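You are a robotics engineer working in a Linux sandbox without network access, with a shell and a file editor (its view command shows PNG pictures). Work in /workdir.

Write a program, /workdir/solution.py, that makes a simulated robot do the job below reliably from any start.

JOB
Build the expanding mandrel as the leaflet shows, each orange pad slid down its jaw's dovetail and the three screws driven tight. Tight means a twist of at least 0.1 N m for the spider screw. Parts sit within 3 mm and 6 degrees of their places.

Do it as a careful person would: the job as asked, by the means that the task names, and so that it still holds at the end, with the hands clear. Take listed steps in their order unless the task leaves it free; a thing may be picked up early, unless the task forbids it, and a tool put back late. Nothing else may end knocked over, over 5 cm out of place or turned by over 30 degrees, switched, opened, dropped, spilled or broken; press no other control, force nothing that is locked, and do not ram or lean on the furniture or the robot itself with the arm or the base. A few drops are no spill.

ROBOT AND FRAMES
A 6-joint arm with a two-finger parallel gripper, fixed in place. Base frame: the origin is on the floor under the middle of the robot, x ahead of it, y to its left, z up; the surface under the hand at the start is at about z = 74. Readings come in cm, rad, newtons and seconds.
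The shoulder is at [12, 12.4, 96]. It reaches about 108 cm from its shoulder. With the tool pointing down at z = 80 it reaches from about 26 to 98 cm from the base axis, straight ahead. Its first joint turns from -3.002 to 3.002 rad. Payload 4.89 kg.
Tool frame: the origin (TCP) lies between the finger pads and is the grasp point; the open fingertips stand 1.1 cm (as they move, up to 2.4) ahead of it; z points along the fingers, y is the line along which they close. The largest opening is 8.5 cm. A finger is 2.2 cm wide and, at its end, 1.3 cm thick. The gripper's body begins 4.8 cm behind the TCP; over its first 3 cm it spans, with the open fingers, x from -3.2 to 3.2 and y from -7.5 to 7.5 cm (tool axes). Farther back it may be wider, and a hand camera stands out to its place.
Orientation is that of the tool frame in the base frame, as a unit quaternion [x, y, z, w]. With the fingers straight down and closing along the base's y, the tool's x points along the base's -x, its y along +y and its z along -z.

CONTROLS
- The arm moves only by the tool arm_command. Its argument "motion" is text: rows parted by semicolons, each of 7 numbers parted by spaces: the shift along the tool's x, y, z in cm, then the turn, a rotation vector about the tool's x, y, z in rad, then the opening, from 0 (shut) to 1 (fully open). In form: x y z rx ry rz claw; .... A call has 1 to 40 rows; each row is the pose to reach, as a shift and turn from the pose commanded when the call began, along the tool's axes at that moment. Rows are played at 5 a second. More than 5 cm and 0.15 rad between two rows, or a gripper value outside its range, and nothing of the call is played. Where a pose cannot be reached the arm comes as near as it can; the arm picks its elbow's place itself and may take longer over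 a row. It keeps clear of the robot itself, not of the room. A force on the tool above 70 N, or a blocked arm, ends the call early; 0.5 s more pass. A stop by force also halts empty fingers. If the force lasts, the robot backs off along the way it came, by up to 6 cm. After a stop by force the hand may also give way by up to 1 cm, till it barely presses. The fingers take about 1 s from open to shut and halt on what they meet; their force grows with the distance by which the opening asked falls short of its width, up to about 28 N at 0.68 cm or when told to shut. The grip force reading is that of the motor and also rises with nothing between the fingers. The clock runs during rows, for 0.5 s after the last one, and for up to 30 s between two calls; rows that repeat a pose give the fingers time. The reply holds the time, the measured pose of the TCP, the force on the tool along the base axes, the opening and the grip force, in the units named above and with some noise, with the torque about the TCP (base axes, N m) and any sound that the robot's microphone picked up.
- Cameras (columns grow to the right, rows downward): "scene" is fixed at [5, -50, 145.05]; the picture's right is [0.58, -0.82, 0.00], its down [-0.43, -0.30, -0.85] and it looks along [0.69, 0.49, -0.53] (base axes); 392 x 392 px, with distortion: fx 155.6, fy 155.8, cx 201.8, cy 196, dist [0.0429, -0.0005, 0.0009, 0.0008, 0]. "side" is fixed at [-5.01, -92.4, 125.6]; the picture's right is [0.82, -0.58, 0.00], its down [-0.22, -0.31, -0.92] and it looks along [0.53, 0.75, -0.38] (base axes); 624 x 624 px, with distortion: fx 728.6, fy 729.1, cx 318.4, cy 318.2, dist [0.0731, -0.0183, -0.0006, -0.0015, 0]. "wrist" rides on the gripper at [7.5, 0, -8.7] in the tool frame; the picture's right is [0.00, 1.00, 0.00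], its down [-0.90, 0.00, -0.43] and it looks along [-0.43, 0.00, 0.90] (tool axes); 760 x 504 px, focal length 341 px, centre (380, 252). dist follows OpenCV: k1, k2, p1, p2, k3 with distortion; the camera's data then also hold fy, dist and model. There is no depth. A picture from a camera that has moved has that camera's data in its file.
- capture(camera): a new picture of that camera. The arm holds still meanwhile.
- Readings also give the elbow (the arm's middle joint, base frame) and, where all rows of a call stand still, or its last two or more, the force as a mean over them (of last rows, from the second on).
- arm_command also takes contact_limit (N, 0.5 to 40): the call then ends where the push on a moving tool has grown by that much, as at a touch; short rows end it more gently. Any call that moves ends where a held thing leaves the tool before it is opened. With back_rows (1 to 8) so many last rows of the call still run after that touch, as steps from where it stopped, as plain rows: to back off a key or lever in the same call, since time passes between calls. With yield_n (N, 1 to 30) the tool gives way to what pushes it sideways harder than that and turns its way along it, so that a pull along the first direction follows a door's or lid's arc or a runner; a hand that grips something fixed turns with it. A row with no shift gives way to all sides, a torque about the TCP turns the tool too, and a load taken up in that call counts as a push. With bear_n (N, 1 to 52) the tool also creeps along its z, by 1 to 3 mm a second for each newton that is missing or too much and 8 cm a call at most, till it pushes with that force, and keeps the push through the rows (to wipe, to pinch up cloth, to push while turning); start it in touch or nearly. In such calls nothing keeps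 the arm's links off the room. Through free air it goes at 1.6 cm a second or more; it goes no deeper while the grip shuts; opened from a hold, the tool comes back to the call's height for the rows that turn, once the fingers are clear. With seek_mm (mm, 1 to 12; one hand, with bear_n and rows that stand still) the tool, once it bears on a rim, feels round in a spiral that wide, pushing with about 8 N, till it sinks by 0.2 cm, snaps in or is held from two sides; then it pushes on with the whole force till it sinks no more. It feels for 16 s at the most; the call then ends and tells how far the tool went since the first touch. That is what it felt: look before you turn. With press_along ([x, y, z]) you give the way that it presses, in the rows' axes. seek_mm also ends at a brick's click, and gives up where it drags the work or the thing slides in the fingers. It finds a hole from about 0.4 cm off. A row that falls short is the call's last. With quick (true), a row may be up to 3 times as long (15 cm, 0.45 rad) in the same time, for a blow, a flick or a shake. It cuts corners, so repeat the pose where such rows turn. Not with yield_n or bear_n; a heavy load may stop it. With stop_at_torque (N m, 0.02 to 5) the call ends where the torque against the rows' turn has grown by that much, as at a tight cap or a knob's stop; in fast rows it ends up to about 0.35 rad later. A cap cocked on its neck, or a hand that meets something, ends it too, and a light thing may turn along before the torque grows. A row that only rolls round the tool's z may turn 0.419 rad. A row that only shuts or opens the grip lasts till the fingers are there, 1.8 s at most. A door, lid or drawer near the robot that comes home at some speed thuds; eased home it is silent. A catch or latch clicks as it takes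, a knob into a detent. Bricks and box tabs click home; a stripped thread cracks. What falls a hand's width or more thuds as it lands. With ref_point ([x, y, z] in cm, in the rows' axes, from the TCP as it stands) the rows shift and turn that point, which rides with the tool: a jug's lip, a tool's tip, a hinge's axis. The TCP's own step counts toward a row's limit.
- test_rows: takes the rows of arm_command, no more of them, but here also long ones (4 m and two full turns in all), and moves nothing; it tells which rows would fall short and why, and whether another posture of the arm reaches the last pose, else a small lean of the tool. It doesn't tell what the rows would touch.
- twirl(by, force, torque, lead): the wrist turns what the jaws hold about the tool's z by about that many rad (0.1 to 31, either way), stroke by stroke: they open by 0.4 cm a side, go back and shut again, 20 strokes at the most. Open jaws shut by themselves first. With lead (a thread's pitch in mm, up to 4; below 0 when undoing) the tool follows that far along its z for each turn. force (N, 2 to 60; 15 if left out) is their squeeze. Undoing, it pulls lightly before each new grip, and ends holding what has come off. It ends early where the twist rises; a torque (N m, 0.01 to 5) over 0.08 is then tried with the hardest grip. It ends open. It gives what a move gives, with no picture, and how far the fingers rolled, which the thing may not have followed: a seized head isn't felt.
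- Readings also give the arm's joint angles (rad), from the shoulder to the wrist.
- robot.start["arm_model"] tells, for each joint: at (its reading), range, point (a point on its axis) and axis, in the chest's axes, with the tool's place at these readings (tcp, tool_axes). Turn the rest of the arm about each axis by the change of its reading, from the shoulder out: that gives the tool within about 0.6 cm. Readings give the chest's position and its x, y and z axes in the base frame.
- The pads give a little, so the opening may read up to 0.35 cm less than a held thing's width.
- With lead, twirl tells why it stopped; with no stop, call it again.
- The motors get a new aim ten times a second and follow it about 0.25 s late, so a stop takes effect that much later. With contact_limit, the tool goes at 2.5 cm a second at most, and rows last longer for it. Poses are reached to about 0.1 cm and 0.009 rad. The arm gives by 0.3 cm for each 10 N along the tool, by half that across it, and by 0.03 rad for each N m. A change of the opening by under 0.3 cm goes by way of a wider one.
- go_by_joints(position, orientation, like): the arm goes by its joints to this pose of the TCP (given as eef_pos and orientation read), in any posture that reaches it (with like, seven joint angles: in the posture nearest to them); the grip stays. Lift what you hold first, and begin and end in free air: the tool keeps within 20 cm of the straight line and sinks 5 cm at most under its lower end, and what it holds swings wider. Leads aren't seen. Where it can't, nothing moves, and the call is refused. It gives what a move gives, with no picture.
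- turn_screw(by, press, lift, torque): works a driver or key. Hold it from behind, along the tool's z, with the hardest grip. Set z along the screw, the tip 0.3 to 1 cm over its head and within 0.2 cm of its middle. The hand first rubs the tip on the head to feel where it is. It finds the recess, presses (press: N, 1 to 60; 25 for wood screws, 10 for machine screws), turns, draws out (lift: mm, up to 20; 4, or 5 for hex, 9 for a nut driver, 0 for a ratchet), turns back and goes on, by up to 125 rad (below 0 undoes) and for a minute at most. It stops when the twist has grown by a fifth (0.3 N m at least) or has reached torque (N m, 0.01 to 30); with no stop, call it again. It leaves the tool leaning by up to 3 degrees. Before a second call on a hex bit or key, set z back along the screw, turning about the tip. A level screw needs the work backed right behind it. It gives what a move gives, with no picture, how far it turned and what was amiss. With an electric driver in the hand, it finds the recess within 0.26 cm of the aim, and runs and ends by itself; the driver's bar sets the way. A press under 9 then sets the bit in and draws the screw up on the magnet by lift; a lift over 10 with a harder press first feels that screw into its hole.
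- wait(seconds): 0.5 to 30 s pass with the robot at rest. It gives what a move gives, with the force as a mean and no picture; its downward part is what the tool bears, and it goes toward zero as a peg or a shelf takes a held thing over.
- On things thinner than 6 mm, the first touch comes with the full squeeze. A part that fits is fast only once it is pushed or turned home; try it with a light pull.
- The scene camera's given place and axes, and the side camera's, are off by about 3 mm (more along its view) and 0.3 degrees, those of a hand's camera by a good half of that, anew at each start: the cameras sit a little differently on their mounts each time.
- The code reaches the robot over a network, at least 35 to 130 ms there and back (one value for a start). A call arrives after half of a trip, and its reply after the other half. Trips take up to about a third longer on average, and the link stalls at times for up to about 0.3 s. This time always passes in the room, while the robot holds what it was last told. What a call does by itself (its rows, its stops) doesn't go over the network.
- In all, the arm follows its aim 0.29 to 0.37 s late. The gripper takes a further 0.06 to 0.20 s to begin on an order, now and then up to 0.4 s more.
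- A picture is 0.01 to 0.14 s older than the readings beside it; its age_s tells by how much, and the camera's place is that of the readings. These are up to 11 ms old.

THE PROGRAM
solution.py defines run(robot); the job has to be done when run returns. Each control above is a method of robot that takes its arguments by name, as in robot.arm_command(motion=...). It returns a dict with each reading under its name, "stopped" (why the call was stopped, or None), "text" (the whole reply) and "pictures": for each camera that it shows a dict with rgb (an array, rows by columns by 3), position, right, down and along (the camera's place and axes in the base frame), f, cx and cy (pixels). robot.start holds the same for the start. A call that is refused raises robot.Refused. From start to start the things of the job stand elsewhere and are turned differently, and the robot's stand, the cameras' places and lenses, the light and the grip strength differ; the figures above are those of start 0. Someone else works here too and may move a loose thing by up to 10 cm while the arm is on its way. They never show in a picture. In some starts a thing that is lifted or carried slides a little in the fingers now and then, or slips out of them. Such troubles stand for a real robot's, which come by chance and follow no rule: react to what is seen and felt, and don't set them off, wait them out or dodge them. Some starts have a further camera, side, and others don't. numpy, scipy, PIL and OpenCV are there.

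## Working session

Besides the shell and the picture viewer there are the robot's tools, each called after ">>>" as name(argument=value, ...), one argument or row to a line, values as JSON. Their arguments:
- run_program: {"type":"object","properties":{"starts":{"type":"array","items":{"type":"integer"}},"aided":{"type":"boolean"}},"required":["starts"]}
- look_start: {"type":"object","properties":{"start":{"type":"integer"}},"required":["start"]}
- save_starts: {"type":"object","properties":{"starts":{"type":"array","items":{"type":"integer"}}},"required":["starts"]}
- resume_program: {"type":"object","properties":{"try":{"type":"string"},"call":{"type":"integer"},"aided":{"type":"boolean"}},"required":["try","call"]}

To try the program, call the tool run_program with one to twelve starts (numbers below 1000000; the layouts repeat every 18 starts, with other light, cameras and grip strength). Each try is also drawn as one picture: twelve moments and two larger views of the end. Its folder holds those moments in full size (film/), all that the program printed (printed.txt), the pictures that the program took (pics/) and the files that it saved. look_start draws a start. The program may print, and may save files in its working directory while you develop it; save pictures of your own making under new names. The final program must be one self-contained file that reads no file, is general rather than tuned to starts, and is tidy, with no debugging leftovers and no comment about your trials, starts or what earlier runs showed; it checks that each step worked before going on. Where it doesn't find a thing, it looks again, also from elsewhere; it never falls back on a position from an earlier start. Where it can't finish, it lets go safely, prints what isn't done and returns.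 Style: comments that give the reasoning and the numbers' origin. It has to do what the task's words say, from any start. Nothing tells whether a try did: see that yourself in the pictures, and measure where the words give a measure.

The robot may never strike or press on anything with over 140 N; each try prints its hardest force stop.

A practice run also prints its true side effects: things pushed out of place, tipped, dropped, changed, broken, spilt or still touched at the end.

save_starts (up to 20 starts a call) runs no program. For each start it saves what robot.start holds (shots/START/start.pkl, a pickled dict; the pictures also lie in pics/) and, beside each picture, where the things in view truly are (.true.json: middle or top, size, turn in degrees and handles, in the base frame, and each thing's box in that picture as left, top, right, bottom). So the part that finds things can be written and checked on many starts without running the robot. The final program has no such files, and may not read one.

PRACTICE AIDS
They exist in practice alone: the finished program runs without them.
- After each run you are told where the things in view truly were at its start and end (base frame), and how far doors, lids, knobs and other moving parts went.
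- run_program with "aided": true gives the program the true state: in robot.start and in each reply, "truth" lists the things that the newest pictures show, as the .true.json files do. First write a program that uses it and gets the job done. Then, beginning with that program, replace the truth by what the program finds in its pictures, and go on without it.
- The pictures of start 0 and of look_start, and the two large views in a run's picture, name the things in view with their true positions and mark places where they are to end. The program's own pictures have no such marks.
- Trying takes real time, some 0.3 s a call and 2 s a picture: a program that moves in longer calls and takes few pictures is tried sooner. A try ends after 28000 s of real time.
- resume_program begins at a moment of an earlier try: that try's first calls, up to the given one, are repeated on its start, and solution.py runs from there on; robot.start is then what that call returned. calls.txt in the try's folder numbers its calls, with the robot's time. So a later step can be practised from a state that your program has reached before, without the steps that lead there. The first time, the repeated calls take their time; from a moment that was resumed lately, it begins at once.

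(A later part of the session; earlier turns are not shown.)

```bash
cd /workdir/src; cat 00_head.py 10_shapes.py
```

```text
"""Build the expanding mandrel: spring, six jaws, six pads, cone, spider, three screws.

The wrist camera finds every thing by matching a solid model of it to the picture. The same
solids serve to plan grasps and paths that keep clear of the neighbours. Each part is looked at
again just before it is gripped, is lowered into its place by feel, and is checked in a picture.

Lengths are in cm, angles in rad, forces in N. A pose is a 4 x 4 matrix in the robot's base frame.
"""
from collections import namedtuple
from functools import lru_cache
from itertools import product

import cv2
import numpy as np
from scipy.spatial import ConvexHull
from scipy.spatial.transform import Rotation

TABLE = 74.0  # height of the work surface, as the task gives it
EX, EY, UP = np.eye(3)


class Failure(Exception):
    """A step that can't be finished."""


# ---------------------------------------------------------------------------------------------
# Poses
# ---------------------------------------------------------------------------------------------

def unit(v):
    return v / (np.linalg.norm(v, axis=-1, keepdims=True) + 1e-12)


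def wrap(angle):
    return (angle + np.pi) % (2 * np.pi) - np.pi


def turn(vector):
    """The matrix of a rotation vector."""
    return cv2.Rodrigues(np.asarray(vector, float))[0]


def turn_vector(matrix):
    return Rotation.from_matrix(matrix).as_rotvec()


def pose(position=(0, 0, 0), axes=np.eye(3)):
    matrix = np.eye(4)
    matrix[:3, :3], matrix[:3, 3] = axes, position
    return matrix


def level(x, y, z, yaw=0.0):
    """The pose at a point that is turned about the vertical alone."""
    return pose((x, y, z), turn(yaw * UP))


def shifted(frame, shift):
    return pose(frame[:3, 3] + shift, frame[:3, :3])


def inverse(frame):
    return pose(-frame[:3, :3].T @ frame[:3, 3], frame[:3, :3].T)


def apply(frame, points):
    return np.asarray(points, float) @ frame[:3, :3].T + frame[:3, 3]


def distance(a, b):
    """The level distance between the origins of two poses."""
    return np.linalg.norm(a[:2, 3] - b[:2, 3])


def tool_axes(yaw, pitch=0.0):
    """Fingers down with the camera toward `yaw`; `pitch` swings them away from the camera."""
    return turn(yaw * UP) @ np.diag([1.0, -1.0, -1.0]) @ turn(-pitch * EY)


def tool_angles(frame):
    """The yaw and pitch of a tool pose whose fingers close along a level line."""
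    yaw = np.arctan2(frame[0, 1], -frame[1, 1])
    return yaw, np.arctan2(-frame[:2, 2] @ (np.cos(yaw), np.sin(yaw)), -frame[2, 2])


def angle_between(a, b):
    """By how much two poses are turned against each other."""
    return np.arccos(np.clip((np.trace(a[:3, :3].T @ b[:3, :3]) - 1) / 2, -1, 1))


# ---------------------------------------------------------------------------------------------
# Solid models. The sizes were measured on the parts, by close pictures and by touch.
# ---------------------------------------------------------------------------------------------

def box(x0, x1, y0, y1, z0, z1):
    return np.array(list(product((x0, x1), (y0, y1), (z0, z1))), float)


def prism(outline, z0, z1):
    return np.array([(x, y, z) for x, y in outline for z in (z0, z1)], float)


def circle(radius, z, x=0.0, y=0.0, sides=20):
    angles = 2 * np.pi * np.arange(sides) / sides
    radius *= 1 + (np.pi / sides) ** 2 / 3  # so that the polygon has that radius on average
    return np.column_stack([x + radius * np.cos(angles), y + radius * np.sin(angles),
                            np.full(sides, z)])


def cylinder(radius, z0, z1, x=0.0, y=0.0, sides=20):
    return np.vstack([circle(radius, z, x, y, sides) for z in (z0, z1)])


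def around(points, count, start=0.0):
    """Copies of the points, evenly spaced round the z axis."""
    return [points @ turn((start + 2 * np.pi * k / count) * UP).T for k in range(count)]


def line_samples(a, b, spacing):
    """Rows of point and direction along a line."""
    count = max(1, round(np.linalg.norm(b - a) / spacing))
    share = (np.arange(count)[:, None] + 0.5) / count
    return np.hstack([a + share * (b - a), np.tile(unit(b - a), (count, 1))])


class Shape:
    """A union of convex solids, each given by its corners, with its origin under its middle.

    marks:  closed lines on its faces that show in a picture, such as the rims of holes.
    vague:  solids that take up room but whose edges are no good for measuring.
    colour: its colour class (see View); if `shiny`, only faces that look up show it.
    spin:   the turn about its z after which it looks the same, 0 for a round thing.
    downs:  for each way in which it can lie, the rough direction that then points down.
    """

    def __init__(self, solids, marks=(), vague=(), colour='grey', shiny=False,
                 spin=2 * np.pi, downs=(-UP,)):
        self.colour, self.shiny, self.spin = colour, shiny, spin
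        self.solids = list(solids) + list(vague)
        self.corners = np.vstack(self.solids)
        self.middle = (self.corners.min(0) + self.corners.max(0)) / 2
        self.radius = np.linalg.norm(self.corners - self.middle, axis=1).max()
        spacing = np.clip(self.radius / 12, 0.1, 0.4)
        planes, faces, edges, skeleton = [], [], [], [self.corners]
        for index, corners in enumerate(self.solids):
            hull = ConvexHull(corners)
            skeleton += [samples[:, :3] for samples in self._edge_samples(hull, 0.7)]
            first = np.unique(hull.equations.round(4) + 0.0, axis=0, return_index=True)[1]
            planes.append(hull.equations[first])
            faces.append(self._face_numbers(index, planes[-1]))
            if index < len(solids):
                edges += self._edge_samples(hull, spacing)
        self.planes, self.skeleton = np.vstack(planes), np.vstack(skeleton)
        self.faces = np.unique(np.concatenate(faces), return_inverse=True)[1]
        self.starts = np.cumsum([0] + [len(p) for p in planes])
        plain = sum(len(e) for e in edges)
        edges += [line_samples(a, b, spacing) for m in marks for a, b in zip(m, np.roll(m, 1, 0))]
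        self.edges = np.vstack(edges)
        self.is_mark = np.arange(len(self.edges)) >= plain
        self.rests = [self._rest(unit(np.array(down, float))) for down in downs]

    @staticmethod
    def _face_numbers(index, planes):
        """One number for planes that coincide, and one for all facets of a rounded wall."""
        alike = (planes[:, :3] @ planes[:, :3].T > np.cos(0.35)).sum(1) > 1
        return [-1 - index if rounded else abs(hash(tuple(plane.round(3))))
                for plane, rounded in zip(planes, alike)]

    @staticmethod
    def _edge_samples(hull, spacing):
        samples = []
        for i, neighbours in enumerate(hull.neighbors):
            for k, j in enumerate(neighbours):
                if i < j and hull.equations[i, :3] @ hull.equations[j, :3] < 1 - 1e-6:
                    a, b = hull.points[np.delete(hull.simplices[i], k)]
                    samples.append(line_samples(a, b, spacing))
        return samples

    def _rest(self, down):
        """The pose in which it lies on z = 0 with the nearest flat of its hull down."""
        flats = ConvexHull(self.corners).equations
        flat = flats[np.argmax(flats[:, :3] @ down)]
        axis = np.cross(flat[:3], -UP)
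        axis = unit(axis) if np.linalg.norm(axis) > 1e-6 else EY
        axes = turn(axis * np.arccos(np.clip(-flat[2], -1, 1)))
        middle = axes @ self.middle if flat[2] > -0.99 else np.zeros(3)
        return pose((-middle[0], -middle[1], -flat[3]), axes)

    def cast(self, origin, rays):
        """For rays from one point: how many ray lengths to the surface, and which plane it is."""
        rate = (self.planes[:, :3] @ rays.T).astype(np.float32)
        rate[abs(rate) < 1e-9] = 1e-9
        reach = -(self.planes[:, :3] @ origin + self.planes[:, 3]).astype(np.float32)[:, None] / rate
        entry, leave = np.where(rate < 0, reach, -np.inf), np.where(rate > 0, reach, np.inf)
        depth, plane = np.full(len(rays), np.inf), np.full(len(rays), -1)
        for a, b in zip(self.starts, self.starts[1:]):
            near = entry[a:b].max(0)
            hit = (near < leave[a:b].min(0)) & (near < depth) & (near > 0)
            depth[hit], plane[hit] = near[hit], a + entry[a:b, hit].argmax(0)
        return depth, plane

    def clearance(self, points):
        """A lower bound on each point's distance from the shape; negative inside it."""
        heights = self.planes[:, :3] @ points.T + self.planes[:, 3:]
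        return np.maximum.reduceat(heights, self.starts[:-1]).min(0)


# Heights over the table and radii of the mandrel's base. Its x axis points at a post.
PLATE, RIM, POST, SPINDLE = 2.6, 3.27, 8.48, 10.7
POST_RADIUS = 7.0
JAW_RADIUS = 6.43  # a jaw's middle has play from 6.29 to 6.57 in its pocket
LEDGE = 0.8  # the step on a jaw on which its pad comes to rest
EYE = 0.6  # thickness of the spider's arms
HOLDER, BIT_TO_TOP = 6.9, 22.1  # height of the driver's block, and the driver's length


def _pad_solids():
    arc = [(np.sqrt(100 - y * y) - 9, y) for y in np.linspace(-2.1, 2.1, 7)]
    back = prism(arc + [(-0.3, 2.1), (-0.3, -2.1)], 0, 3.4)
    lip = prism([(-1, 0.51), (-1, 2.1), (-0.3, 2.1), (-0.3, 0.91)], 0, 3.4)
    return [back, lip, lip * (1, -1, 1)]


def _jaw_solids():
    body = np.array([(x, y, z) for x, z in ((-2.6, 0), (-1.64, 4.2), (1.36, 4.2), (1.36, 0))
                     for y in (-1.18, 1.18)])
    rail = np.array([(x, s * y, z) for s in (-1, 1) for x, y, z in (
        (1.36, 0.35, LEDGE), (2.05, 0.75, LEDGE), (1.36, 0.35, 3.5), (2.05, 0.75, 3.5),
        (1.36, 0.15, 4.1), (1.85, 0.45, 4.1))])
    return [body, box(1.36, 2.6, -1.18, 1.18, 0, LEDGE), rail]


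SHAPES = {
    'base': Shape(
        [cylinder(9.97, 0, PLATE, sides=60)] + around(cylinder(0.67, PLATE, POST, POST_RADIUS), 3),
        marks=around(circle(0.38, POST, POST_RADIUS), 3) + [circle(0.46, SPINDLE)],
        vague=[cylinder(0.68, PLATE, SPINDLE, sides=10)]
        + around(box(3.4, 9.75, -1.55, 1.55, PLATE, RIM), 6, np.pi / 6),  # the pockets' rims
        shiny=True, spin=2 * np.pi / 3),
    'base lugs': Shape([box(-13.7, 13.7, -1.4, 1.4, 0, 1)]),
    'holder': Shape([box(-3.5, 3.5, -5.25, 5.25, 0, HOLDER)], marks=[circle(0.45, HOLDER)],
                    colour='wood', spin=np.pi),
    'holder lugs': Shape([box(-1.3, 1.3, -7.9, 7.9, 0, 1)]),
    'driver': Shape(
        [prism([(s * x, t * y) for x, y in ((2.2, 1.7), (1.9, 2.05)) for s in (-1, 1)
                for t in (-1, 1)], 12.0, BIT_TO_TOP - 0.15)],
        vague=[box(-3.2, 3.2, -0.6, 0.6, 9.6, 11.2), cylinder(1.3, 8.5, 12, sides=8),
               cylinder(0.35, 0, 8.5, sides=6)],  # bar, chuck and bit
        colour='yellow', spin=np.pi),
    'leaflet': Shape([np.array([(x, y, z) for x, z in ((0, 0), (15, 27), (17, 27), (17, 0))
                                for y in (-21, 21)], float)]),
    'strip': Shape([box(-6.5, 6.5, -1.5, 1.5, 0, 1)], spin=np.pi),
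    'spring': Shape([cylinder(1.22, 0, 1.8)], colour='green', spin=0, downs=(-UP, EX)),
    'jaw': Shape(_jaw_solids(), shiny=True, downs=(-UP, EY, -EY, -EX, (1, 0, 0.2), UP)),
    'pad': Shape(_pad_solids(), colour='orange', downs=(-UP, -EX, EX, EY)),
    'cone': Shape([np.vstack([circle(4.05, 0, sides=36), circle(4.5, 2.24, sides=36)]),
                   cylinder(1.8, 2.24, 4.0)], marks=[circle(0.75, 4.0)], shiny=True, spin=0),
    'spider': Shape(
        [cylinder(1.7, 0, 1.8)] + around(box(1, 6.6, -0.77, 0.77, 0, EYE), 3)
        + around(cylinder(0.95, 0, EYE, POST_RADIUS), 3),
        marks=[circle(0.76, 1.8)], colour='blue', spin=2 * np.pi / 3),
    'screw': Shape([cylinder(0.53, 1.4, 1.8), cylinder(0.28, 0, 1.4)], spin=0,
                   downs=(-UP, (1, 0, -0.2))),
}

FULLY_OPEN = 8.5
GAPS = (0, 1.1, 2.4, 3.4, 4.2, 6, 7.3, FULLY_OPEN)


def tip_depth(gap):
    """How far the fingertips stand ahead of the TCP; the fingers swing back as they open."""
    return np.interp(gap, GAPS, (2.38, 2.43, 2.4, 2.31, 2.22, 1.87, 1.53, 1.1))


@lru_cache(maxsize=None)
def hand_shape(gap):
    """The gripper at an opening, in the tool frame."""
    half, tip = gap / 2, tip_depth(gap)
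    link = np.interp(gap, GAPS, (-0.25, -0.44, -0.75, -1.05, -1.35, -2.1, -2.8, -3.5))
    finger = [box(-1.1, 1.1, half, half + 0.65, tip - 0.6, tip),
              box(-1.1, 1.1, half, half + 1.3, tip - 3.8, tip - 0.6),
              box(-1.3, 1.3, half + 0.3, half + 3.2, -5, tip - 3.3),
              box(-1.95, 1.95, half, half + 1.6, -5, tip - 3.75),
              box(-0.5, 0.5, half + 2.4, half + 3.95, -5, link)]
    body = [box(-1, 1, -7.5, 7.5, -9.5, -4.8), box(-0.7, 0.7, 5.9, 7.5, -4.8, -3.5),
            box(-0.7, 0.7, -7.5, -5.9, -4.8, -3.5), box(-3.2, 3.2, -3.8, 3.8, -10, -4.8),
            cylinder(4, -20, -10, sides=8), box(-5.5, -3, -1.8, 1.8, -12, -8.4),
            box(3, 10, -2.3, 2.3, -13, -8.4)]  # the last is the camera
    return Shape(finger + [solid * (1, -1, 1) for solid in finger] + body)


class Thing:
    """A shape at a pose. `rest` tells how it lies (0: upright), `sight` how well it was seen."""

    def __init__(self, kind, frame, rest=0, shape=None):
        self.kind, self.pose, self.rest = kind, frame, rest
        self.shape = shape or SHAPES[kind]
        self.sight, self.tries = 0.0, 0

    @property
    def middle(self):
        return apply(self.pose, self.shape.middle)

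    def at(self, frame):
        return Thing(self.kind, frame, self.rest, self.shape)

    def cast(self, origin, rays):
        return self.shape.cast(apply(inverse(self.pose), origin), rays @ self.pose[:3, :3])

    def shows_colour(self, plane):
        """Which of these planes (-1: none) are sure to show the colour of the shape."""
        rise = self.shape.planes[:, :3] @ self.pose[2, :3]
        return (plane >= 0) & ((rise[plane] > 0.9) | (not self.shape.shiny))


def hidden(things, eye, points):
    """Which of the points lie behind one of the things, as seen from the eye."""
    rays, behind = points - eye, np.zeros(len(points), bool)
    directions = unit(rays)
    for thing in things:
        toward = thing.middle - eye
        near = toward @ toward - (directions @ toward) ** 2 < thing.shape.radius ** 2
        if near.any():
            behind[near] |= thing.cast(eye, rays[near])[0] < 0.996
    return behind
```

```bash
cd /workdir/src; cat 20_vision.py
```

```text
# ---------------------------------------------------------------------------------------------
# Pictures, and models matched to them
# ---------------------------------------------------------------------------------------------

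ON_TABLE = np.eye(6)[:, [0, 1, 5]]  # of shift and turn, what is open to a thing that lies flat


def camera_pose(picture):
    axes = np.column_stack([picture['right'], picture['down'], picture['along']])
    return pose(picture['position'], Rotation.from_matrix(axes).as_matrix())


class Camera:
    """The wrist camera's lens at a pose. `free` marks the pixels that the hand doesn't hide."""

    def __init__(self, picture, frame, free=None):
        self.f, self.centre = picture['f'], np.array([picture['cx'], picture['cy']])
        self.size, self.free = np.array(picture['rgb'].shape[1::-1]), free
        self.position, self.axes = frame[:3, 3], frame[:3, :3]

    def project(self, points):
        local = (points - self.position) @ self.axes
        return self.centre + self.f * local[..., :2] / np.maximum(local[..., 2:], 0.5)

    def rays(self, pixels):
        flat = (np.asarray(pixels, float) - self.centre) / self.f
        return np.concatenate([flat, np.ones_like(flat[..., :1])], -1) @ self.axes.T

    def on_plane(self, pixels, z):
        rays = self.rays(pixels)
        return self.position + rays * (z - self.position[2]) / np.minimum(rays[..., 2:], -0.05)

    def shows(self, points):
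        """Which points fall on free pixels; those at the border are not free."""
        pixels = np.clip(self.project(points), 0, self.size - 1).astype(int)
        return self.free[pixels[..., 1], pixels[..., 0]]

    def scale(self, points):
        """Pixels to the cm at these points."""
        return self.f / np.maximum(np.linalg.norm(points - self.position, axis=-1), 1.0)

    def pixel_grid(self, step=1):
        return np.dstack(np.meshgrid(*[np.arange(step / 2, n, step) for n in self.size]))

    def unhidden(self, hand):
        """The pixels that are more than 8 px from the hand and 4 px from the border."""
        pixels = self.pixel_grid(4)
        plane = hand.cast(self.position, self.rays(pixels.reshape(-1, 2)))[1]
        free = cv2.erode(np.uint8(plane.reshape(pixels.shape[:2]) < 0), np.ones((5, 5)))
        free[[0, -1]] = free[:, [0, -1]] = 0
        return cv2.resize(free, tuple(map(int, self.size)), interpolation=cv2.INTER_NEAREST) > 0


class View(Camera):
    """A wrist picture with its camera, and its pixels sorted into colour classes."""

    def __init__(self, picture, free, mount_error):
        self.given = camera_pose(picture)
        super().__init__(picture, self.given, free)
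        self.correct(mount_error)
        self.rgb = cv2.GaussianBlur(picture['rgb'].astype(np.float32), (0, 0), 0.5)
        self.classes = {name: mask & free for name, mask in self._sort_colours().items()}

    def correct(self, mount_error):
        """Allow for the shift and turn by which the camera sits off its given place."""
        frame = self.given @ pose(mount_error[:3], turn(mount_error[3:]))
        self.position, self.axes = frame[:3, 3], frame[:3, :3]

    def _sort_colours(self):
        """Log colour ratios, taken against the table's own, don't change with light or cast."""
        logs = np.log(cv2.GaussianBlur(self.rgb, (0, 0), 0.6) + 4)
        warm = logs[..., 0] - logs[..., 2]
        green = logs[..., 1] - (logs[..., 0] + logs[..., 2]) / 2
        tan = (warm > 0.17) & (warm < 0.7) & (abs(green) < 0.1) & (logs[..., 1] > 3.7)
        counts = np.convolve(np.histogram(warm[tan], 53, (0.17, 0.7))[0], np.ones(7), 'same')
        tan &= abs(warm - 0.175 - 0.01 * counts.argmax()) < 0.1

        def against_table(values):
            """The values less those of the table nearby; lamps tint it unevenly."""
            typical = np.median(values[tan]) if tan.any() else 0.0
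            small = [cv2.GaussianBlur(cv2.resize(a.astype(np.float32), None, fx=1 / 8, fy=1 / 8,
                                                 interpolation=cv2.INTER_AREA), (0, 0), 5)
                     for a in ((values - typical) * tan, tan)]
            return values - typical - cv2.resize(small[0] / (small[1] + 0.02), values.shape[::-1])

        self.warm, green = against_table(warm), against_table(green)
        self.light = against_table(logs[..., 1])
        warm, lit = self.warm, logs.max(2) > 3.3
        # The spring is hollow and open between its coils, so its outline is filled in.
        coils = cv2.morphologyEx(np.uint8((green > 0.16) & (warm < 0.1) & lit), cv2.MORPH_CLOSE,
                                 np.ones((5, 5)))
        for outline in cv2.findContours(coils, cv2.RETR_EXTERNAL, cv2.CHAIN_APPROX_SIMPLE)[0]:
            cv2.fillConvexPoly(coils, cv2.convexHull(outline), 1)
        plain = coils == 0
        # Typical warmth against the table: steel -0.3, spider -0.8, pads 1.2, the block 0.4.
        return {
            'table': plain & (abs(warm) < 0.1) & (abs(green) < 0.05) & (abs(self.light + 0.1) < 0.6),
            'grey': plain & (warm < -0.11) & (warm > -0.6) & (abs(green) < 0.13),
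            'blue': (warm < -0.55) & (green < 0.15) & (self.light > -0.5),
            'green': ~plain,
            'orange': (warm > 0.6) & (green < -0.05),
            'wood': (warm > 0.15) & (warm < 0.9) & (green > -0.05) & (green < 0.16) & lit,
            'yellow': (warm > 0.7) & (green > 0.16) & lit,
        }

    @staticmethod
    def sample(image, pixels, method=cv2.INTER_LINEAR):
        grid = (pixels - 0.5).astype(np.float32).reshape(len(pixels), -1, 2)
        values = cv2.remap(np.asarray(image, np.float32), grid, None, method)
        return values.reshape(pixels.shape[:-1] + image.shape[2:])

    def cover(self, things, margin=0.0):
        """The pixels that the things cover, with a margin in cm."""
        mask = np.zeros(self.rgb.shape[:2], np.uint8)
        for thing in things:
            width = max(1, round(2 * margin * self.scale(thing.middle)))
            for corners in thing.shape.solids:
                pixels = np.clip(self.project(apply(thing.pose, corners)) - 0.5, -8000, 8000)
                outline = cv2.convexHull(np.round(pixels).astype(np.int32))
                cv2.fillConvexPoly(mask, outline, 1)
                cv2.polylines(mask, [outline], True, 1, min(width, 60))
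        return mask > 0


def seen_edges(view, thing, others=()):
    """Points and directions on those edges of the thing that this view shows plainly."""
    shape = thing.shape
    points, along = apply(thing.pose, shape.edges[:, :3]), shape.edges[:, 3:] @ thing.pose[:3, :3].T
    keep = view.shows(points) & ~hidden((thing, *others), view.position, points)
    points, along, is_mark = points[keep], along[keep], shape.is_mark[keep]
    pixels = view.project(points)
    tangent = view.project(points + 0.01 * along) - pixels
    normal = unit(tangent[:, ::-1] * (-1, 1))
    # An edge is plain if it bounds the coloured area, or parts two faces that are both 3 px wide.
    probes = pixels + np.array([-3, -0.4, 0.4, 3])[:, None, None] * normal
    plane = thing.cast(view.position, view.rays(probes.reshape(-1, 2)))[1].reshape(4, -1)
    face, coloured = np.where(plane < 0, -1, shape.faces[plane]), thing.shows_colour(plane)
    wide = (face[0] == face[1]) & (face[2] == face[3]) & (face[1] != face[2])
    bounds = (coloured[0] == coloured[1]) & (coloured[2] == coloured[3]) & (coloured[1] != coloured[2])
    keep = (wide | bounds | is_mark) & (np.linalg.norm(tangent, axis=1) > 0.003 * view.scale(thing.middle))
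    return points[keep], normal[keep], (bounds | is_mark)[keep]


def match_edges(view, points, normal, reach):
    """How many px along its normal the picture's edge lies from each point, and how strong."""
    offsets = np.arange(-reach - 0.5, reach + 0.51, 0.25)
    side = normal[:, ::-1] * (-1, 1)
    pixels = (view.project(points)[:, None, None] + offsets[:, None, None] * normal[:, None, None]
              + np.array([-1, 0, 1])[:, None] * side[:, None, None])
    profile = view.sample(view.rgb, pixels, cv2.INTER_CUBIC).mean(2)
    slope, offsets = np.linalg.norm(profile[:, 4:] - profile[:, :-4], axis=2), offsets[2:-2]
    before, here, after = slope[:, :-2], slope[:, 1:-1], slope[:, 2:]
    peaks = here * (here >= before) * (here > after) * np.exp(-(offsets[1:-1] / reach) ** 2)
    best = np.arange(len(points)), peaks.argmax(1)
    before, here, after = before[best], here[best], after[best]
    between = np.clip((before - after) / np.minimum(2 * (before + after - 2 * here), -1e-6), -1, 1)
    # Grain makes steps of up to 4 grey levels a pixel; from 20 on an edge counts in full.
    strength = np.clip((here - 4) / 16, 0, 1) * (peaks[best] > 0)
    return offsets[1:-1][best[1]] + 0.25 * between, strength


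def edge_equations(view, thing, reach, others):
    """Misses in px, their weights, and their rates with a motion of the thing or the camera."""
    points, normal, sure = seen_edges(view, thing, others)
    if not len(points):
        return np.zeros(0), np.zeros(0), np.zeros((0, 6)), np.zeros((0, 6)), np.zeros(0)
    miss, strength = match_edges(view, points, normal, reach)
    local = (points - view.position) @ view.axes
    rate = np.column_stack([normal, -(normal * local[:, :2]).sum(1) / local[:, 2]])
    rate *= view.f / local[:, 2:]
    world = rate @ view.axes.T
    worth = np.where(sure, 1.0, 0.35)
    return (miss, strength * worth, np.hstack([world, np.cross(points - thing.middle, world)]),
            -np.hstack([rate, np.cross(local, rate)]), worth)


def robust_solve(rates, miss, weight, reach, stiffness, offset=0.0):
    """Least squares that discount outliers; `stiffness` holds `offset` + result near zero."""
    step = np.zeros(rates.shape[1])
    for k in range(8):
        spread = max(0.35, reach / (1 + k))
        trust = weight / (1 + ((miss - rates @ step) / spread) ** 2)
        step = np.linalg.solve(rates.T @ (rates * trust[:, None]) + np.diag(stiffness),
                               rates.T @ (trust * miss) - stiffness * offset)
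    return step


def moved(thing, motion):
    """The thing's pose after a shift and a turn about its middle."""
    return pose(thing.middle + motion[:3], turn(motion[3:])) @ shifted(thing.pose, -thing.middle)


def fit(view, thing, reach, others=(), freedom=ON_TABLE):
    """Move the thing, by about `reach` cm at most, onto the edges that the picture shows.

    Returns the share of its edges that are then borne out.
    """
    wide = max(2.0, reach * view.scale(thing.middle))
    for px in (wide, max(2.0, wide * 0.6), max(1.5, wide * 0.3), 1.5):
        miss, weight, rates, _, worth = edge_equations(view, thing, px, others)
        if len(miss) < 8:
            return 0.0
        step = robust_solve(rates @ freedom, miss, weight, px, np.full(freedom.shape[1], 20.0))
        thing.pose = moved(thing, freedom @ step)
    return (weight * (abs(miss - rates @ freedom @ step) < 1)).sum() / worth.sum()


def calibrate(views, base, others):
    """The camera's mounting error, with the base's pose, from views of it from several sides."""
    error = np.zeros(6)
    # The mount is good to about 2 mm and 0.2 degrees; an edge to about 1 px.
    stiffness = np.r_[np.ones(3), np.full(3, 1 / 0.2 ** 2), np.full(3, 1 / 0.0035 ** 2)]
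    for px in (7, 5, 3, 2, 1.5, 1.5):
        miss, weight, rates, camera, _ = map(np.concatenate, zip(
            *[edge_equations(view, base, px, others) for view in views]))
        step = robust_solve(np.hstack([rates @ ON_TABLE, camera]), miss, weight, px, stiffness,
                            np.r_[np.zeros(3), error])
        base.pose, error = moved(base, ON_TABLE @ step[:3]), error + step[3:]
        for view in views:
            view.correct(error)
    return error


def plane_grid(middle, half, count):
    """A square of points on the level through `middle`; rows run along y, columns along x."""
    steps = np.linspace(-half, half, count)
    return middle + steps[None, :, None] * EX + steps[:, None, None] * EY


def footprint(view, thing, grid):
    """Where on the grid the thing appears at all, and where it is sure to show its colour."""
    plane = thing.cast(view.position, grid.reshape(-1, 3) - view.position)[1].reshape(grid.shape[:2])
    return plane >= 0, thing.shows_colour(plane), plane


def agreement(view, thing, evidence):
    """Shares of the thing's coloured area: what bears it out, what speaks against it, and
    how much of that colour lies in a band round it. `evidence` is +1, -1 or 0 for unknown."""
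    grid = plane_grid(thing.middle, thing.shape.radius * 1.3 + 0.3, 44)
    whole, sure, _ = footprint(view, thing, grid)
    seen = view.sample(evidence, view.project(grid), cv2.INTER_NEAREST)
    inner, outer = (cv2.dilate(whole.astype(np.uint8), np.ones((n, n))) > 0 for n in (3, 7))
    area = max(sure.sum(), 1)
    return (seen[sure] > 0).sum() / area, (seen[sure] < 0).sum() / area, \
        (seen[outer & ~inner] > 0).sum() / max((outer & ~inner).sum(), 1)


def unevenness(view, thing, grid, known):
    """How much the picture's colour varies within each face of the thing, and round it."""
    plane = footprint(view, thing, grid)[2]
    face = np.where(plane < 0, 0, thing.shape.faces[plane] + 1)[known]
    pixels = view.project(grid)
    total = 0.0
    for image, weight in ((view.light, 1.0), (view.warm, 3.0)):
        values = view.sample(image, pixels)[known]
        means = np.bincount(face, values) / np.maximum(np.bincount(face), 1)
        total += weight * abs(values - means[face]).mean()
    return total


def search(view, kind, near, span, evidence, others=()):
    """The pose on the table, within `span` of a point, in which that kind best explains the view.

    Every way of lying and every turn is slid over the colour evidence; the best few are fitted
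    to the edges, and the one whose faces then part the picture most cleanly is returned.
    """
    shape = SHAPES[kind]
    cell, size = shape.radius / 13, 16
    spread = int(np.ceil(span / cell))
    candidates = []
    for rest, lying in enumerate(shape.rests):
        height = TABLE + apply(lying, shape.middle)[2]
        middle = np.array([*near[:2], height])
        grid = plane_grid(middle, size * cell, 2 * size + 1)
        area = view.project(plane_grid(middle, (size + spread) * cell, 2 * (size + spread) + 1))
        seen = view.sample(evidence, area)
        period = shape.spin if abs(lying[2, 2]) > 0.99 else 2 * np.pi
        for yaw in np.arange(0, max(period, 0.1), np.pi / 18):
            thing = Thing(kind, level(0, 0, TABLE, yaw) @ lying, rest)
            thing.pose = shifted(thing.pose, middle - thing.middle)
            whole, sure, _ = footprint(view, thing, grid)
            band = (cv2.dilate(whole.astype(np.uint8), np.ones((5, 5))) > 0) & ~whole
            gain = np.float32(sure + 0.6 * (whole & ~sure) - 0.5 * band)
            score = (cv2.matchTemplate(np.maximum(seen, 0), gain, cv2.TM_CCORR)
                     + cv2.matchTemplate(np.minimum(seen, 0), np.float32(sure), cv2.TM_CCORR))
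            _, best, _, (i, j) = cv2.minMaxLoc(score)
            thing.pose = shifted(thing.pose, np.array([i - spread, j - spread, 0]) * cell)
            candidates.append((best, thing))
    candidates.sort(key=lambda c: -c[0])
    top, distinct = candidates[0][0], []
    for score, thing in candidates:
        if score > 0.7 * top and len(distinct) < 10 and not any(
                t.rest == thing.rest and angle_between(t.pose, thing.pose) < 0.45
                for t in distinct):
            distinct.append(thing)
    if not distinct:
        return None, 0.0
    grid = plane_grid(distinct[0].middle, shape.radius * 1.2, 64)
    known = view.sample(abs(evidence), view.project(grid), cv2.INTER_NEAREST) > 0
    if known.sum() < 200:
        return None, 0.0
    support = np.array([fit(view, thing, 2 * cell, others) for thing in distinct])
    uneven = np.array([unevenness(view, thing, grid, known) for thing in distinct])
    # Parts are laid out upright, so another way of lying has to do clearly better.
    merit = support - 2 * np.log(uneven) - [0.15 * (thing.rest > 0) for thing in distinct]
    return distinct[merit.argmax()], support[merit.argmax()]
```

```bash
cd /workdir/src; cat 30_world.py 40_arm.py
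```

```text
# ---------------------------------------------------------------------------------------------
# What is known of the bench
# ---------------------------------------------------------------------------------------------

PARTS = {'spring': 1, 'jaw': 6, 'pad': 6, 'cone': 1, 'spider': 1, 'screw': 3}  # in leaflet order

# For a patch of colour: the kinds that it may be, by the radius in cm of a circle that fits in.
SUSPECTS = (('grey', 'cone', 2.6, 7), ('grey', 'jaw', 0.8, 4), ('grey', 'strip', 1.1, 2.6),
            ('grey', 'screw', 0.25, 1), ('orange', 'pad', 0.5, 4), ('blue', 'spider', 0.9, 3),
            ('green', 'spring', 0.6, 2.5))

CELLS = plane_grid(np.array([0, 0, TABLE]), 130, 261)  # a map of the bench in cells of 1 cm


def largest_patch(mask):
    count, labels, stats, _ = cv2.connectedComponentsWithStats(np.uint8(mask))
    return labels == 1 + stats[1:, cv2.CC_STAT_AREA].argmax() if count > 1 else mask


def opened(mask, size):
    """The mask without whatever is narrower than `size`."""
    return cv2.morphologyEx(np.uint8(mask), cv2.MORPH_OPEN, np.ones((size, size))) > 0


class World:
    """The bench top, the fixed things on it, the parts that are fitted and those still loose."""

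    def __init__(self):
        self.fixed, self.fitted, self.loose = {}, [], []
        self.bare = np.zeros(CELLS.shape[:2], bool)  # cells that were seen to be bench top
        self.inset = np.zeros(CELLS.shape[:2], np.float32)  # a cell's distance from the edge
        self.sight = np.zeros(CELLS.shape[:2])  # the best px to the cm at which a cell was seen

    def things(self, but=()):
        return [t for t in (*self.fixed.values(), *self.fitted, *self.loose) if t not in but]

    def missing(self):
        known = [thing.kind for thing in self.fitted + self.loose]
        return [kind for kind, count in PARTS.items() if known.count(kind) < count]

    def add(self, thing):
        if thing.kind == 'driver':
            self.fixed['driver'] = thing
        else:
            self.loose.append(thing)

    def remove(self, thing):
        if thing.kind == 'driver':
            del self.fixed['driver']
        else:
            self.loose.remove(thing)

    def doubt(self, point, radius):
        """Count the bench round a point as not yet seen."""
        self.sight[np.linalg.norm(CELLS[..., :2] - point[:2], axis=2) < radius] = 0

    def room_left(self):
        """Each cell's distance from the nearest thing."""
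        free = np.ones(self.bare.shape, np.uint8)
        for thing in self.things():
            for corners in thing.shape.solids:
                cells = np.round(apply(thing.pose, corners)[:, :2] - CELLS[0, 0, :2])
                cv2.fillConvexPoly(free, cv2.convexHull(np.int32(cells)), 0)
        return cv2.distanceTransform(free, cv2.DIST_L2, 3)

    def inset_at(self, points):
        return View.sample(self.inset, points[..., :2] - CELLS[0, 0, :2] + 0.5)

    def map_bench(self, view):
        self.bare |= view.sample(view.classes['table'], view.project(CELLS)) > 0.9
        cells = np.argwhere(largest_patch(opened(self.bare, 3)))[:, ::-1]
        top = np.zeros(self.bare.shape, np.uint8)
        if len(cells):
            cv2.fillConvexPoly(top, cv2.convexHull(np.int32(cells)), 1)
        self.inset = cv2.distanceTransform(top, cv2.DIST_L2, 3)

    def unexplained(self, view, but=()):
        """Pixels that look onto the bench top past all known things."""
        on_bench = self.inset_at(view.on_plane(view.pixel_grid(4), TABLE)) > 1
        on_bench = cv2.resize(np.uint8(on_bench), view.free.shape[::-1]) > 0
        return view.free & on_bench & ~view.cover(self.things(but), 0.25)

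    @staticmethod
    def evidence(view, kind, unexplained):
        """+1 where the picture has the colour of that kind, -1 on bare bench, else 0."""
        return (np.float32(view.classes[SHAPES[kind].colour]) - view.classes['table']) * unexplained

    def match(self, view, kind, near, span, unexplained, but=()):
        """A thing of that kind near a point and its merit, if the view bears one out."""
        evidence = self.evidence(view, kind, unexplained)
        thing, support = search(view, kind, near, span, evidence, self.things(but))
        if thing is None:
            return None, 0.0
        share, against, spill = agreement(view, thing, evidence)
        thing.sight = view.scale(thing.middle) * share * min(1.0, support + 0.3)
        sound = share > 0.55 and against < 0.25 and spill < 0.3 and support > 0.4
        return (thing, support + share - against - 2 * spill) if sound else (None, 0.0)

    def find_fixed(self, views, kind, least_radius):
        """The best match of a large thing in any of the views."""
        found = [(None, 0.0)]
        for view in views:
            unexplained = self.unexplained(view)
            patches = self.patches(view, view.classes[SHAPES[kind].colour] & unexplained, 2)
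            found += [self.match(view, kind, middle, radius, unexplained)
                      for middle, radius in patches if radius > least_radius]
        return max(found, key=lambda match: match[1])[0]

    @staticmethod
    def patches(view, mask, limit):
        """Middle and radius of the largest circles that fit into the mask, one after another.

        The caller may clear more of the mask between two of them.
        """
        for _ in range(limit):
            depth = cv2.distanceTransform(
                cv2.morphologyEx(np.uint8(mask), cv2.MORPH_CLOSE, np.ones((3, 3))), cv2.DIST_L2, 3)
            _, px, _, pixel = cv2.minMaxLoc(depth)
            if px < 2.5:
                return
            middle = view.on_plane(np.add(pixel, 0.5), TABLE + 1.5)
            mask &= cv2.circle(np.ones(mask.shape, np.uint8), pixel, int(1.5 * px) + 1, 0, -1) > 0
            yield middle, px / view.scale(middle)

    def add_base(self, views):
        """Find the base, and along which of its pockets the lugs lie that bolt it down."""
        base = self.find_fixed(views, 'base', 6)
        if base is None:
            return False
        yaws, ends = np.pi / 6 + np.pi / 3 * np.arange(3), box(11, 12.3, -0.7, 0.7, 0.5, 0.5)
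        covered = []
        for yaw in yaws:
            points = [apply(base.pose @ level(0, 0, 0, yaw + side), ends) for side in (0, np.pi)]
            warmth = [[view.sample(view.warm, view.project(end)).mean() for view in views
                       if view.shows(end).all()] or [0] for end in points]
            covered.append(max(np.median(end) for end in warmth))
        yaw = yaws[np.argmin(covered)]  # the lugs are dark blue, at both ends
        self.fixed.update({'base': base,
                           'base lugs': Thing('base lugs', base.pose @ level(0, 0, 0, yaw))})
        return True

    def add_holder(self, views):
        """Find the block; the driver stands in it with its bit 0.5 cm over the bench."""
        holder = self.find_fixed(views, 'holder', 1.5)
        if holder is None:
            return False
        self.fixed.update({'holder': holder, 'holder lugs': Thing('holder lugs', holder.pose),
                           'driver': Thing('driver', shifted(holder.pose, 0.5 * UP))})
        return True

    def add_leaflet(self, views):
        """The leaflet is the one large stretch of the bench that no view shows bare."""
        covered = ~self.bare & (self.inset > 1) & (self.room_left() > 2)
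        cells = CELLS[largest_patch(opened(covered, 4))][:, :2]
        if len(cells) < 120:
            return
        corners = cv2.boxPoints(cv2.minAreaRect(np.float32(cells))).astype(float)
        sides = sorted(zip(corners, np.roll(corners, 1, 0)), key=lambda s: -np.hypot(*(s[0] - s[1])))
        foot = min((np.mean(side, 0) for side in sides[:2]), key=np.linalg.norm)
        back = corners.mean(0) - foot
        leaflet = Thing('leaflet', level(*foot, TABLE, np.arctan2(back[1], back[0])))
        fit(max(views, key=lambda view: len(seen_edges(view, leaflet)[0])), leaflet, 2.5,
            self.things())
        self.fixed['leaflet'] = leaflet

    def see(self, view):
        """Bring the list of loose things up to date with a picture."""
        for thing in list(self.loose):
            self._review(view, thing)
        for colour in dict.fromkeys(suspect[0] for suspect in SUSPECTS):
            self._discover(view, colour)
        self.map_bench(view)
        cells = (self.inset > 0) & view.shows(CELLS)
        cells[cells] = ~hidden(self.things(), view.position, CELLS[cells] + UP)
        self.sight[cells] = np.maximum(self.sight[cells], view.scale(CELLS[cells]))

    def _review(self, view, thing):
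        """Forget a thing that has gone; measure it again if this view is clearly better."""
        if not view.shows(thing.middle):
            return
        unexplained = self.unexplained(view, [thing])
        share, against, _ = agreement(view, thing, self.evidence(view, thing.kind, unexplained))
        sight = view.scale(thing.middle) * share
        if against > 0.35 and view.scale(thing.middle) > 0.4 * thing.sight:
            self.loose.remove(thing)
        elif sight > 1.35 * thing.sight:
            better = self.match(view, thing.kind, thing.middle, 1.0, unexplained, [thing])[0]
            if better is not None and better.sight > thing.sight:
                thing.pose, thing.rest, thing.sight = better.pose, better.rest, better.sight

    def _discover(self, view, colour):
        unexplained = self.unexplained(view)
        mask = view.classes[colour] & unexplained
        for middle, radius in self.patches(view, mask, 12):
            found = [self.match(view, kind, middle, 0.5 + 0.6 * SHAPES[kind].radius, unexplained)
                     for shade, kind, low, high in SUSPECTS
                     if shade == colour and low < radius < high and view.scale(middle) > 6]
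            thing = max(found, key=lambda match: match[1], default=(None,))[0]
            if thing is not None and self._admit(thing):
                unexplained = self.unexplained(view)
                mask &= unexplained

    def _admit(self, thing):
        """Two things can't share a place: the larger or the better seen one is believed."""
        points = apply(thing.pose, thing.shape.skeleton)
        rivals = [other for other in self.things()
                  if other.shape.clearance(apply(inverse(other.pose), points)).min() < -0.4
                  or thing.shape.clearance(apply(inverse(thing.pose), [other.middle]))[0] < 0]
        if any(other not in self.loose
               or other.sight * other.shape.radius > thing.sight * thing.shape.radius
               for other in rivals):
            return False
        self.loose = [other for other in self.loose if other not in rivals] + [thing]
        return True


# ---------------------------------------------------------------------------------------------
# The arm
# ---------------------------------------------------------------------------------------------

# Link lengths, as robot.start['arm_model'] gives them.
UPPER_ARM, FOREARM, SIDESTEP, WRIST_LINK, TOOL_LENGTH = 42.5, 39.22, 13.33, 10.0, 24.2
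TOUCH = 3.0  # a push that is well over the sensor's noise and doesn't shift a part in the fingers


class Stopped(Exception):
    """A move through free air has ended early."""


class Arm:
    """Kinematics and moves. Rows count from the commanded pose, so that is kept as `aim`."""

    def __init__(self, robot):
        self.robot, model = robot, robot.start['arm_model']
        self.shoulder = np.add(robot.start['chest position'], model['point'][0])
        self.limits = np.delete(model['range'], 2, axis=0) + (0.06, -0.06)  # entry 2 is no joint
        self._read(robot.start)
        self.aim, self.opening = self.tool, FULLY_OPEN

    def _read(self, reply):
        self.reply, self.gap = reply, reply['finger_gap']
        self.tool = pose(reply['eef_pos'], Rotation.from_quat(reply['orientation']).as_matrix())

    def posture(self, tool):
        """The six joint angles for a pose and points along the links; None if out of reach."""
        x, z = tool[:3, 0], tool[:3, 2]
        wrist = tool[:3, 3] - TOOL_LENGTH * z - self.shoulder
        swing = np.arctan2(wrist[1], wrist[0]) - np.arcsin(min(1, SIDESTEP / np.hypot(*wrist[:2])))
        out, side = turn(swing * UP).T[:2]
        link = unit(np.cross(z, side))
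        end = wrist - WRIST_LINK * link - SIDESTEP * side
        span = np.linalg.norm(end)
        # Folded tighter the arm meets itself; near full stretch or a straight wrist it is unsteady.
        if not 17 < span < UPPER_ARM + FOREARM - 0.3 or abs(z @ side) > 0.97 \
                or min(wrist @ out, (wrist + TOOL_LENGTH * z) @ out) < 24:
            return None
        bend = np.arccos((span ** 2 - UPPER_ARM ** 2 - FOREARM ** 2) / (2 * UPPER_ARM * FOREARM))
        lean = np.arctan2(end @ out, end[2]) - np.arcsin(FOREARM * np.sin(bend) / span)
        angles = np.array([swing, lean, bend, lean + bend + np.arctan2(link[2], link @ out),
                           np.arccos(z @ side), np.arctan2(np.cross(x, link) @ z, -link @ x)])
        if ((angles < self.limits[:, 0]) | (angles > self.limits[:, 1])).any():
            return None
        elbow = UPPER_ARM * (np.sin(lean) * out + np.cos(lean) * UP)
        joints = np.array([elbow, end, end + SIDESTEP * side, wrist, wrist + 6 * z])
        share = np.linspace(0, 1, 8)[:, None, None]
        return angles, (joints[:-1] + share * np.diff(joints, axis=0)).reshape(-1, 3) + self.shoulder

    def stance(self, tool):
        """Bearing and radius about the first joint, height, yaw and pitch of a pose."""
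        x, y = tool[:2, 3] - self.shoulder[:2]
        return np.array([np.arctan2(y, x), np.hypot(x, y), tool[2, 3], *tool_angles(tool)])

    def tool_at(self, bearing, radius, height, yaw, pitch):
        x, y = self.shoulder[:2] + radius * np.array([np.cos(bearing), np.sin(bearing)])
        return pose((x, y, height), tool_axes(yaw, pitch))

    def sweep(self, start, goal, step):
        """Poses from one to the other, the way round that the last joint's range allows."""
        a, b = self.stance(start), self.stance(goal)
        rolls = [wrap(s[0] + np.pi - s[3] - np.arcsin(SIDESTEP / s[1])) for s in (a, b)]
        change = b - a
        change[3] += 2 * np.pi * np.round((change[0] - rolls[1] + rolls[0] - change[3]) / (2 * np.pi))
        length = np.linalg.norm(change[:3] * (max(a[1], b[1]), 1, 1))
        count = int(max(length / step, np.hypot(*change[3:]) * 31 / step)) + 1  # 4.3 cm: 0.14 rad
        return [self.tool_at(*(a + change * k / count)) for k in range(1, count)] + [goal]

    def _rows(self, poses):
        steps = [inverse(self.aim) @ frame for frame in poses]
        return '; '.join(' '.join(f'{value:.6f}' for value in (
            *step[:3, 3], *turn_vector(step[:3, :3]), self.opening / FULLY_OPEN)) for step in steps)

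    def play(self, poses, **options):
        """One call through these poses. True if it ran to its end."""
        start = self.aim
        self._read(self.robot.arm_command(motion=self._rows(poses), **options))
        stopped = self.reply['stopped'] or ''
        if "row's line" in stopped:  # at a touch, the aim stays on the line that it was following
            way = unit(poses[-1][:3, 3] - start[:3, 3])
            self.aim = shifted(start, way * (way @ (self.tool[:3, 3] - start[:3, 3])))
        elif stopped or 'out of reach' in self.reply['text']:
            self.aim = self.tool
        else:
            self.aim = poses[-1]
            return True
        return False

    def travel(self, corners):
        """Through free air. Each leg ends at rest, as the arm's lag would cut the corners."""
        for corner in corners:
            poses = self.sweep(self.aim, corner, 4.3) + [corner]
            for first in range(0, len(poses), 20):  # 20 rows turn by less than half a turn
                if not self.play(poses[first:first + 20]):
                    raise Stopped(self.reply['stopped'] or 'out of reach')

    def slide(self, goal, step, force=None):
        """A short straight move, ended by a push of `force`. True if it got there."""
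        while True:
            way = goal[:3, 3] - self.aim[:3, 3]
            count = int(np.linalg.norm(way) / step) + 1
            poses = [shifted(goal, way * (k / count - 1)) for k in range(1, min(count, 39) + 1)]
            if not self.play(poses + poses[-1:], **({'contact_limit': force} if force else {})):
                return False
            if count <= 39:
                return True

    def rise(self, height):
        return self.slide(shifted(self.aim, max(height, 0) * UP), 0.8)

    def come_down(self, goal, tolerance=0.05):
        """Straight down onto a pose from above it. False if something is touched on the way.

        Friction leaves the arm up to 0.3 cm off after a long move but under 0.1 cm after a short
        one, so the error is steered out over a series of short steps.
        """
        top = self.aim[2, 3] - goal[2, 3]
        heights = [top - 0.3, top - 0.6] * int(top > 2.5) + [h for h in (1.2, 0.7, 0.4, 0.2) if h < top]
        for index, height in enumerate(heights + [0, 0.15, 0, 0.15, 0]):
            if index:
                error = turn_vector(self.tool[:3, :3] @ self.aim[:3, :3].T)
                self.aim = pose(0.3 * self.aim[:3, 3] + 0.7 * self.tool[:3, 3],
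                                turn(0.5 * error) @ self.aim[:3, :3])
            drop = self.aim[2, 3] - goal[2, 3] - height
            if not self.slide(shifted(goal, height * UP), 0.3 if drop > 1 else 0.15, TOUCH):
                return False
            if height == 0 and distance(self.tool, goal) < tolerance:
                break
        return True

    def grip(self, opening):
        """Set the fingers, and return the gap at which they come to rest."""
        self.opening = float(np.clip(opening, 0, FULLY_OPEN))
        self.play([self.aim] * 4)
        return self.gap

    def drive(self, tip, force, torque):
        """Push down along a vertical through `tip` for 7 s. True if the twist has ended it.

        The stop is armed against the rows' turn, so they creep clockwise by 1 mrad each.
        """
        down = -self.aim[2, :3]
        rows = '; '.join(' '.join(f'{value:.6f}' for value in (0, 0, 0, *(0.001 * k * down), 0))
                         for k in range(1, 37))
        self._read(self.robot.arm_command(
            motion=rows, bear_n=force, stop_at_torque=torque, press_along=down.tolist(),
            ref_point=apply(inverse(self.tool), tip).tolist()))
        self.aim = self.tool
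        return bool(self.reply['stopped'])
```

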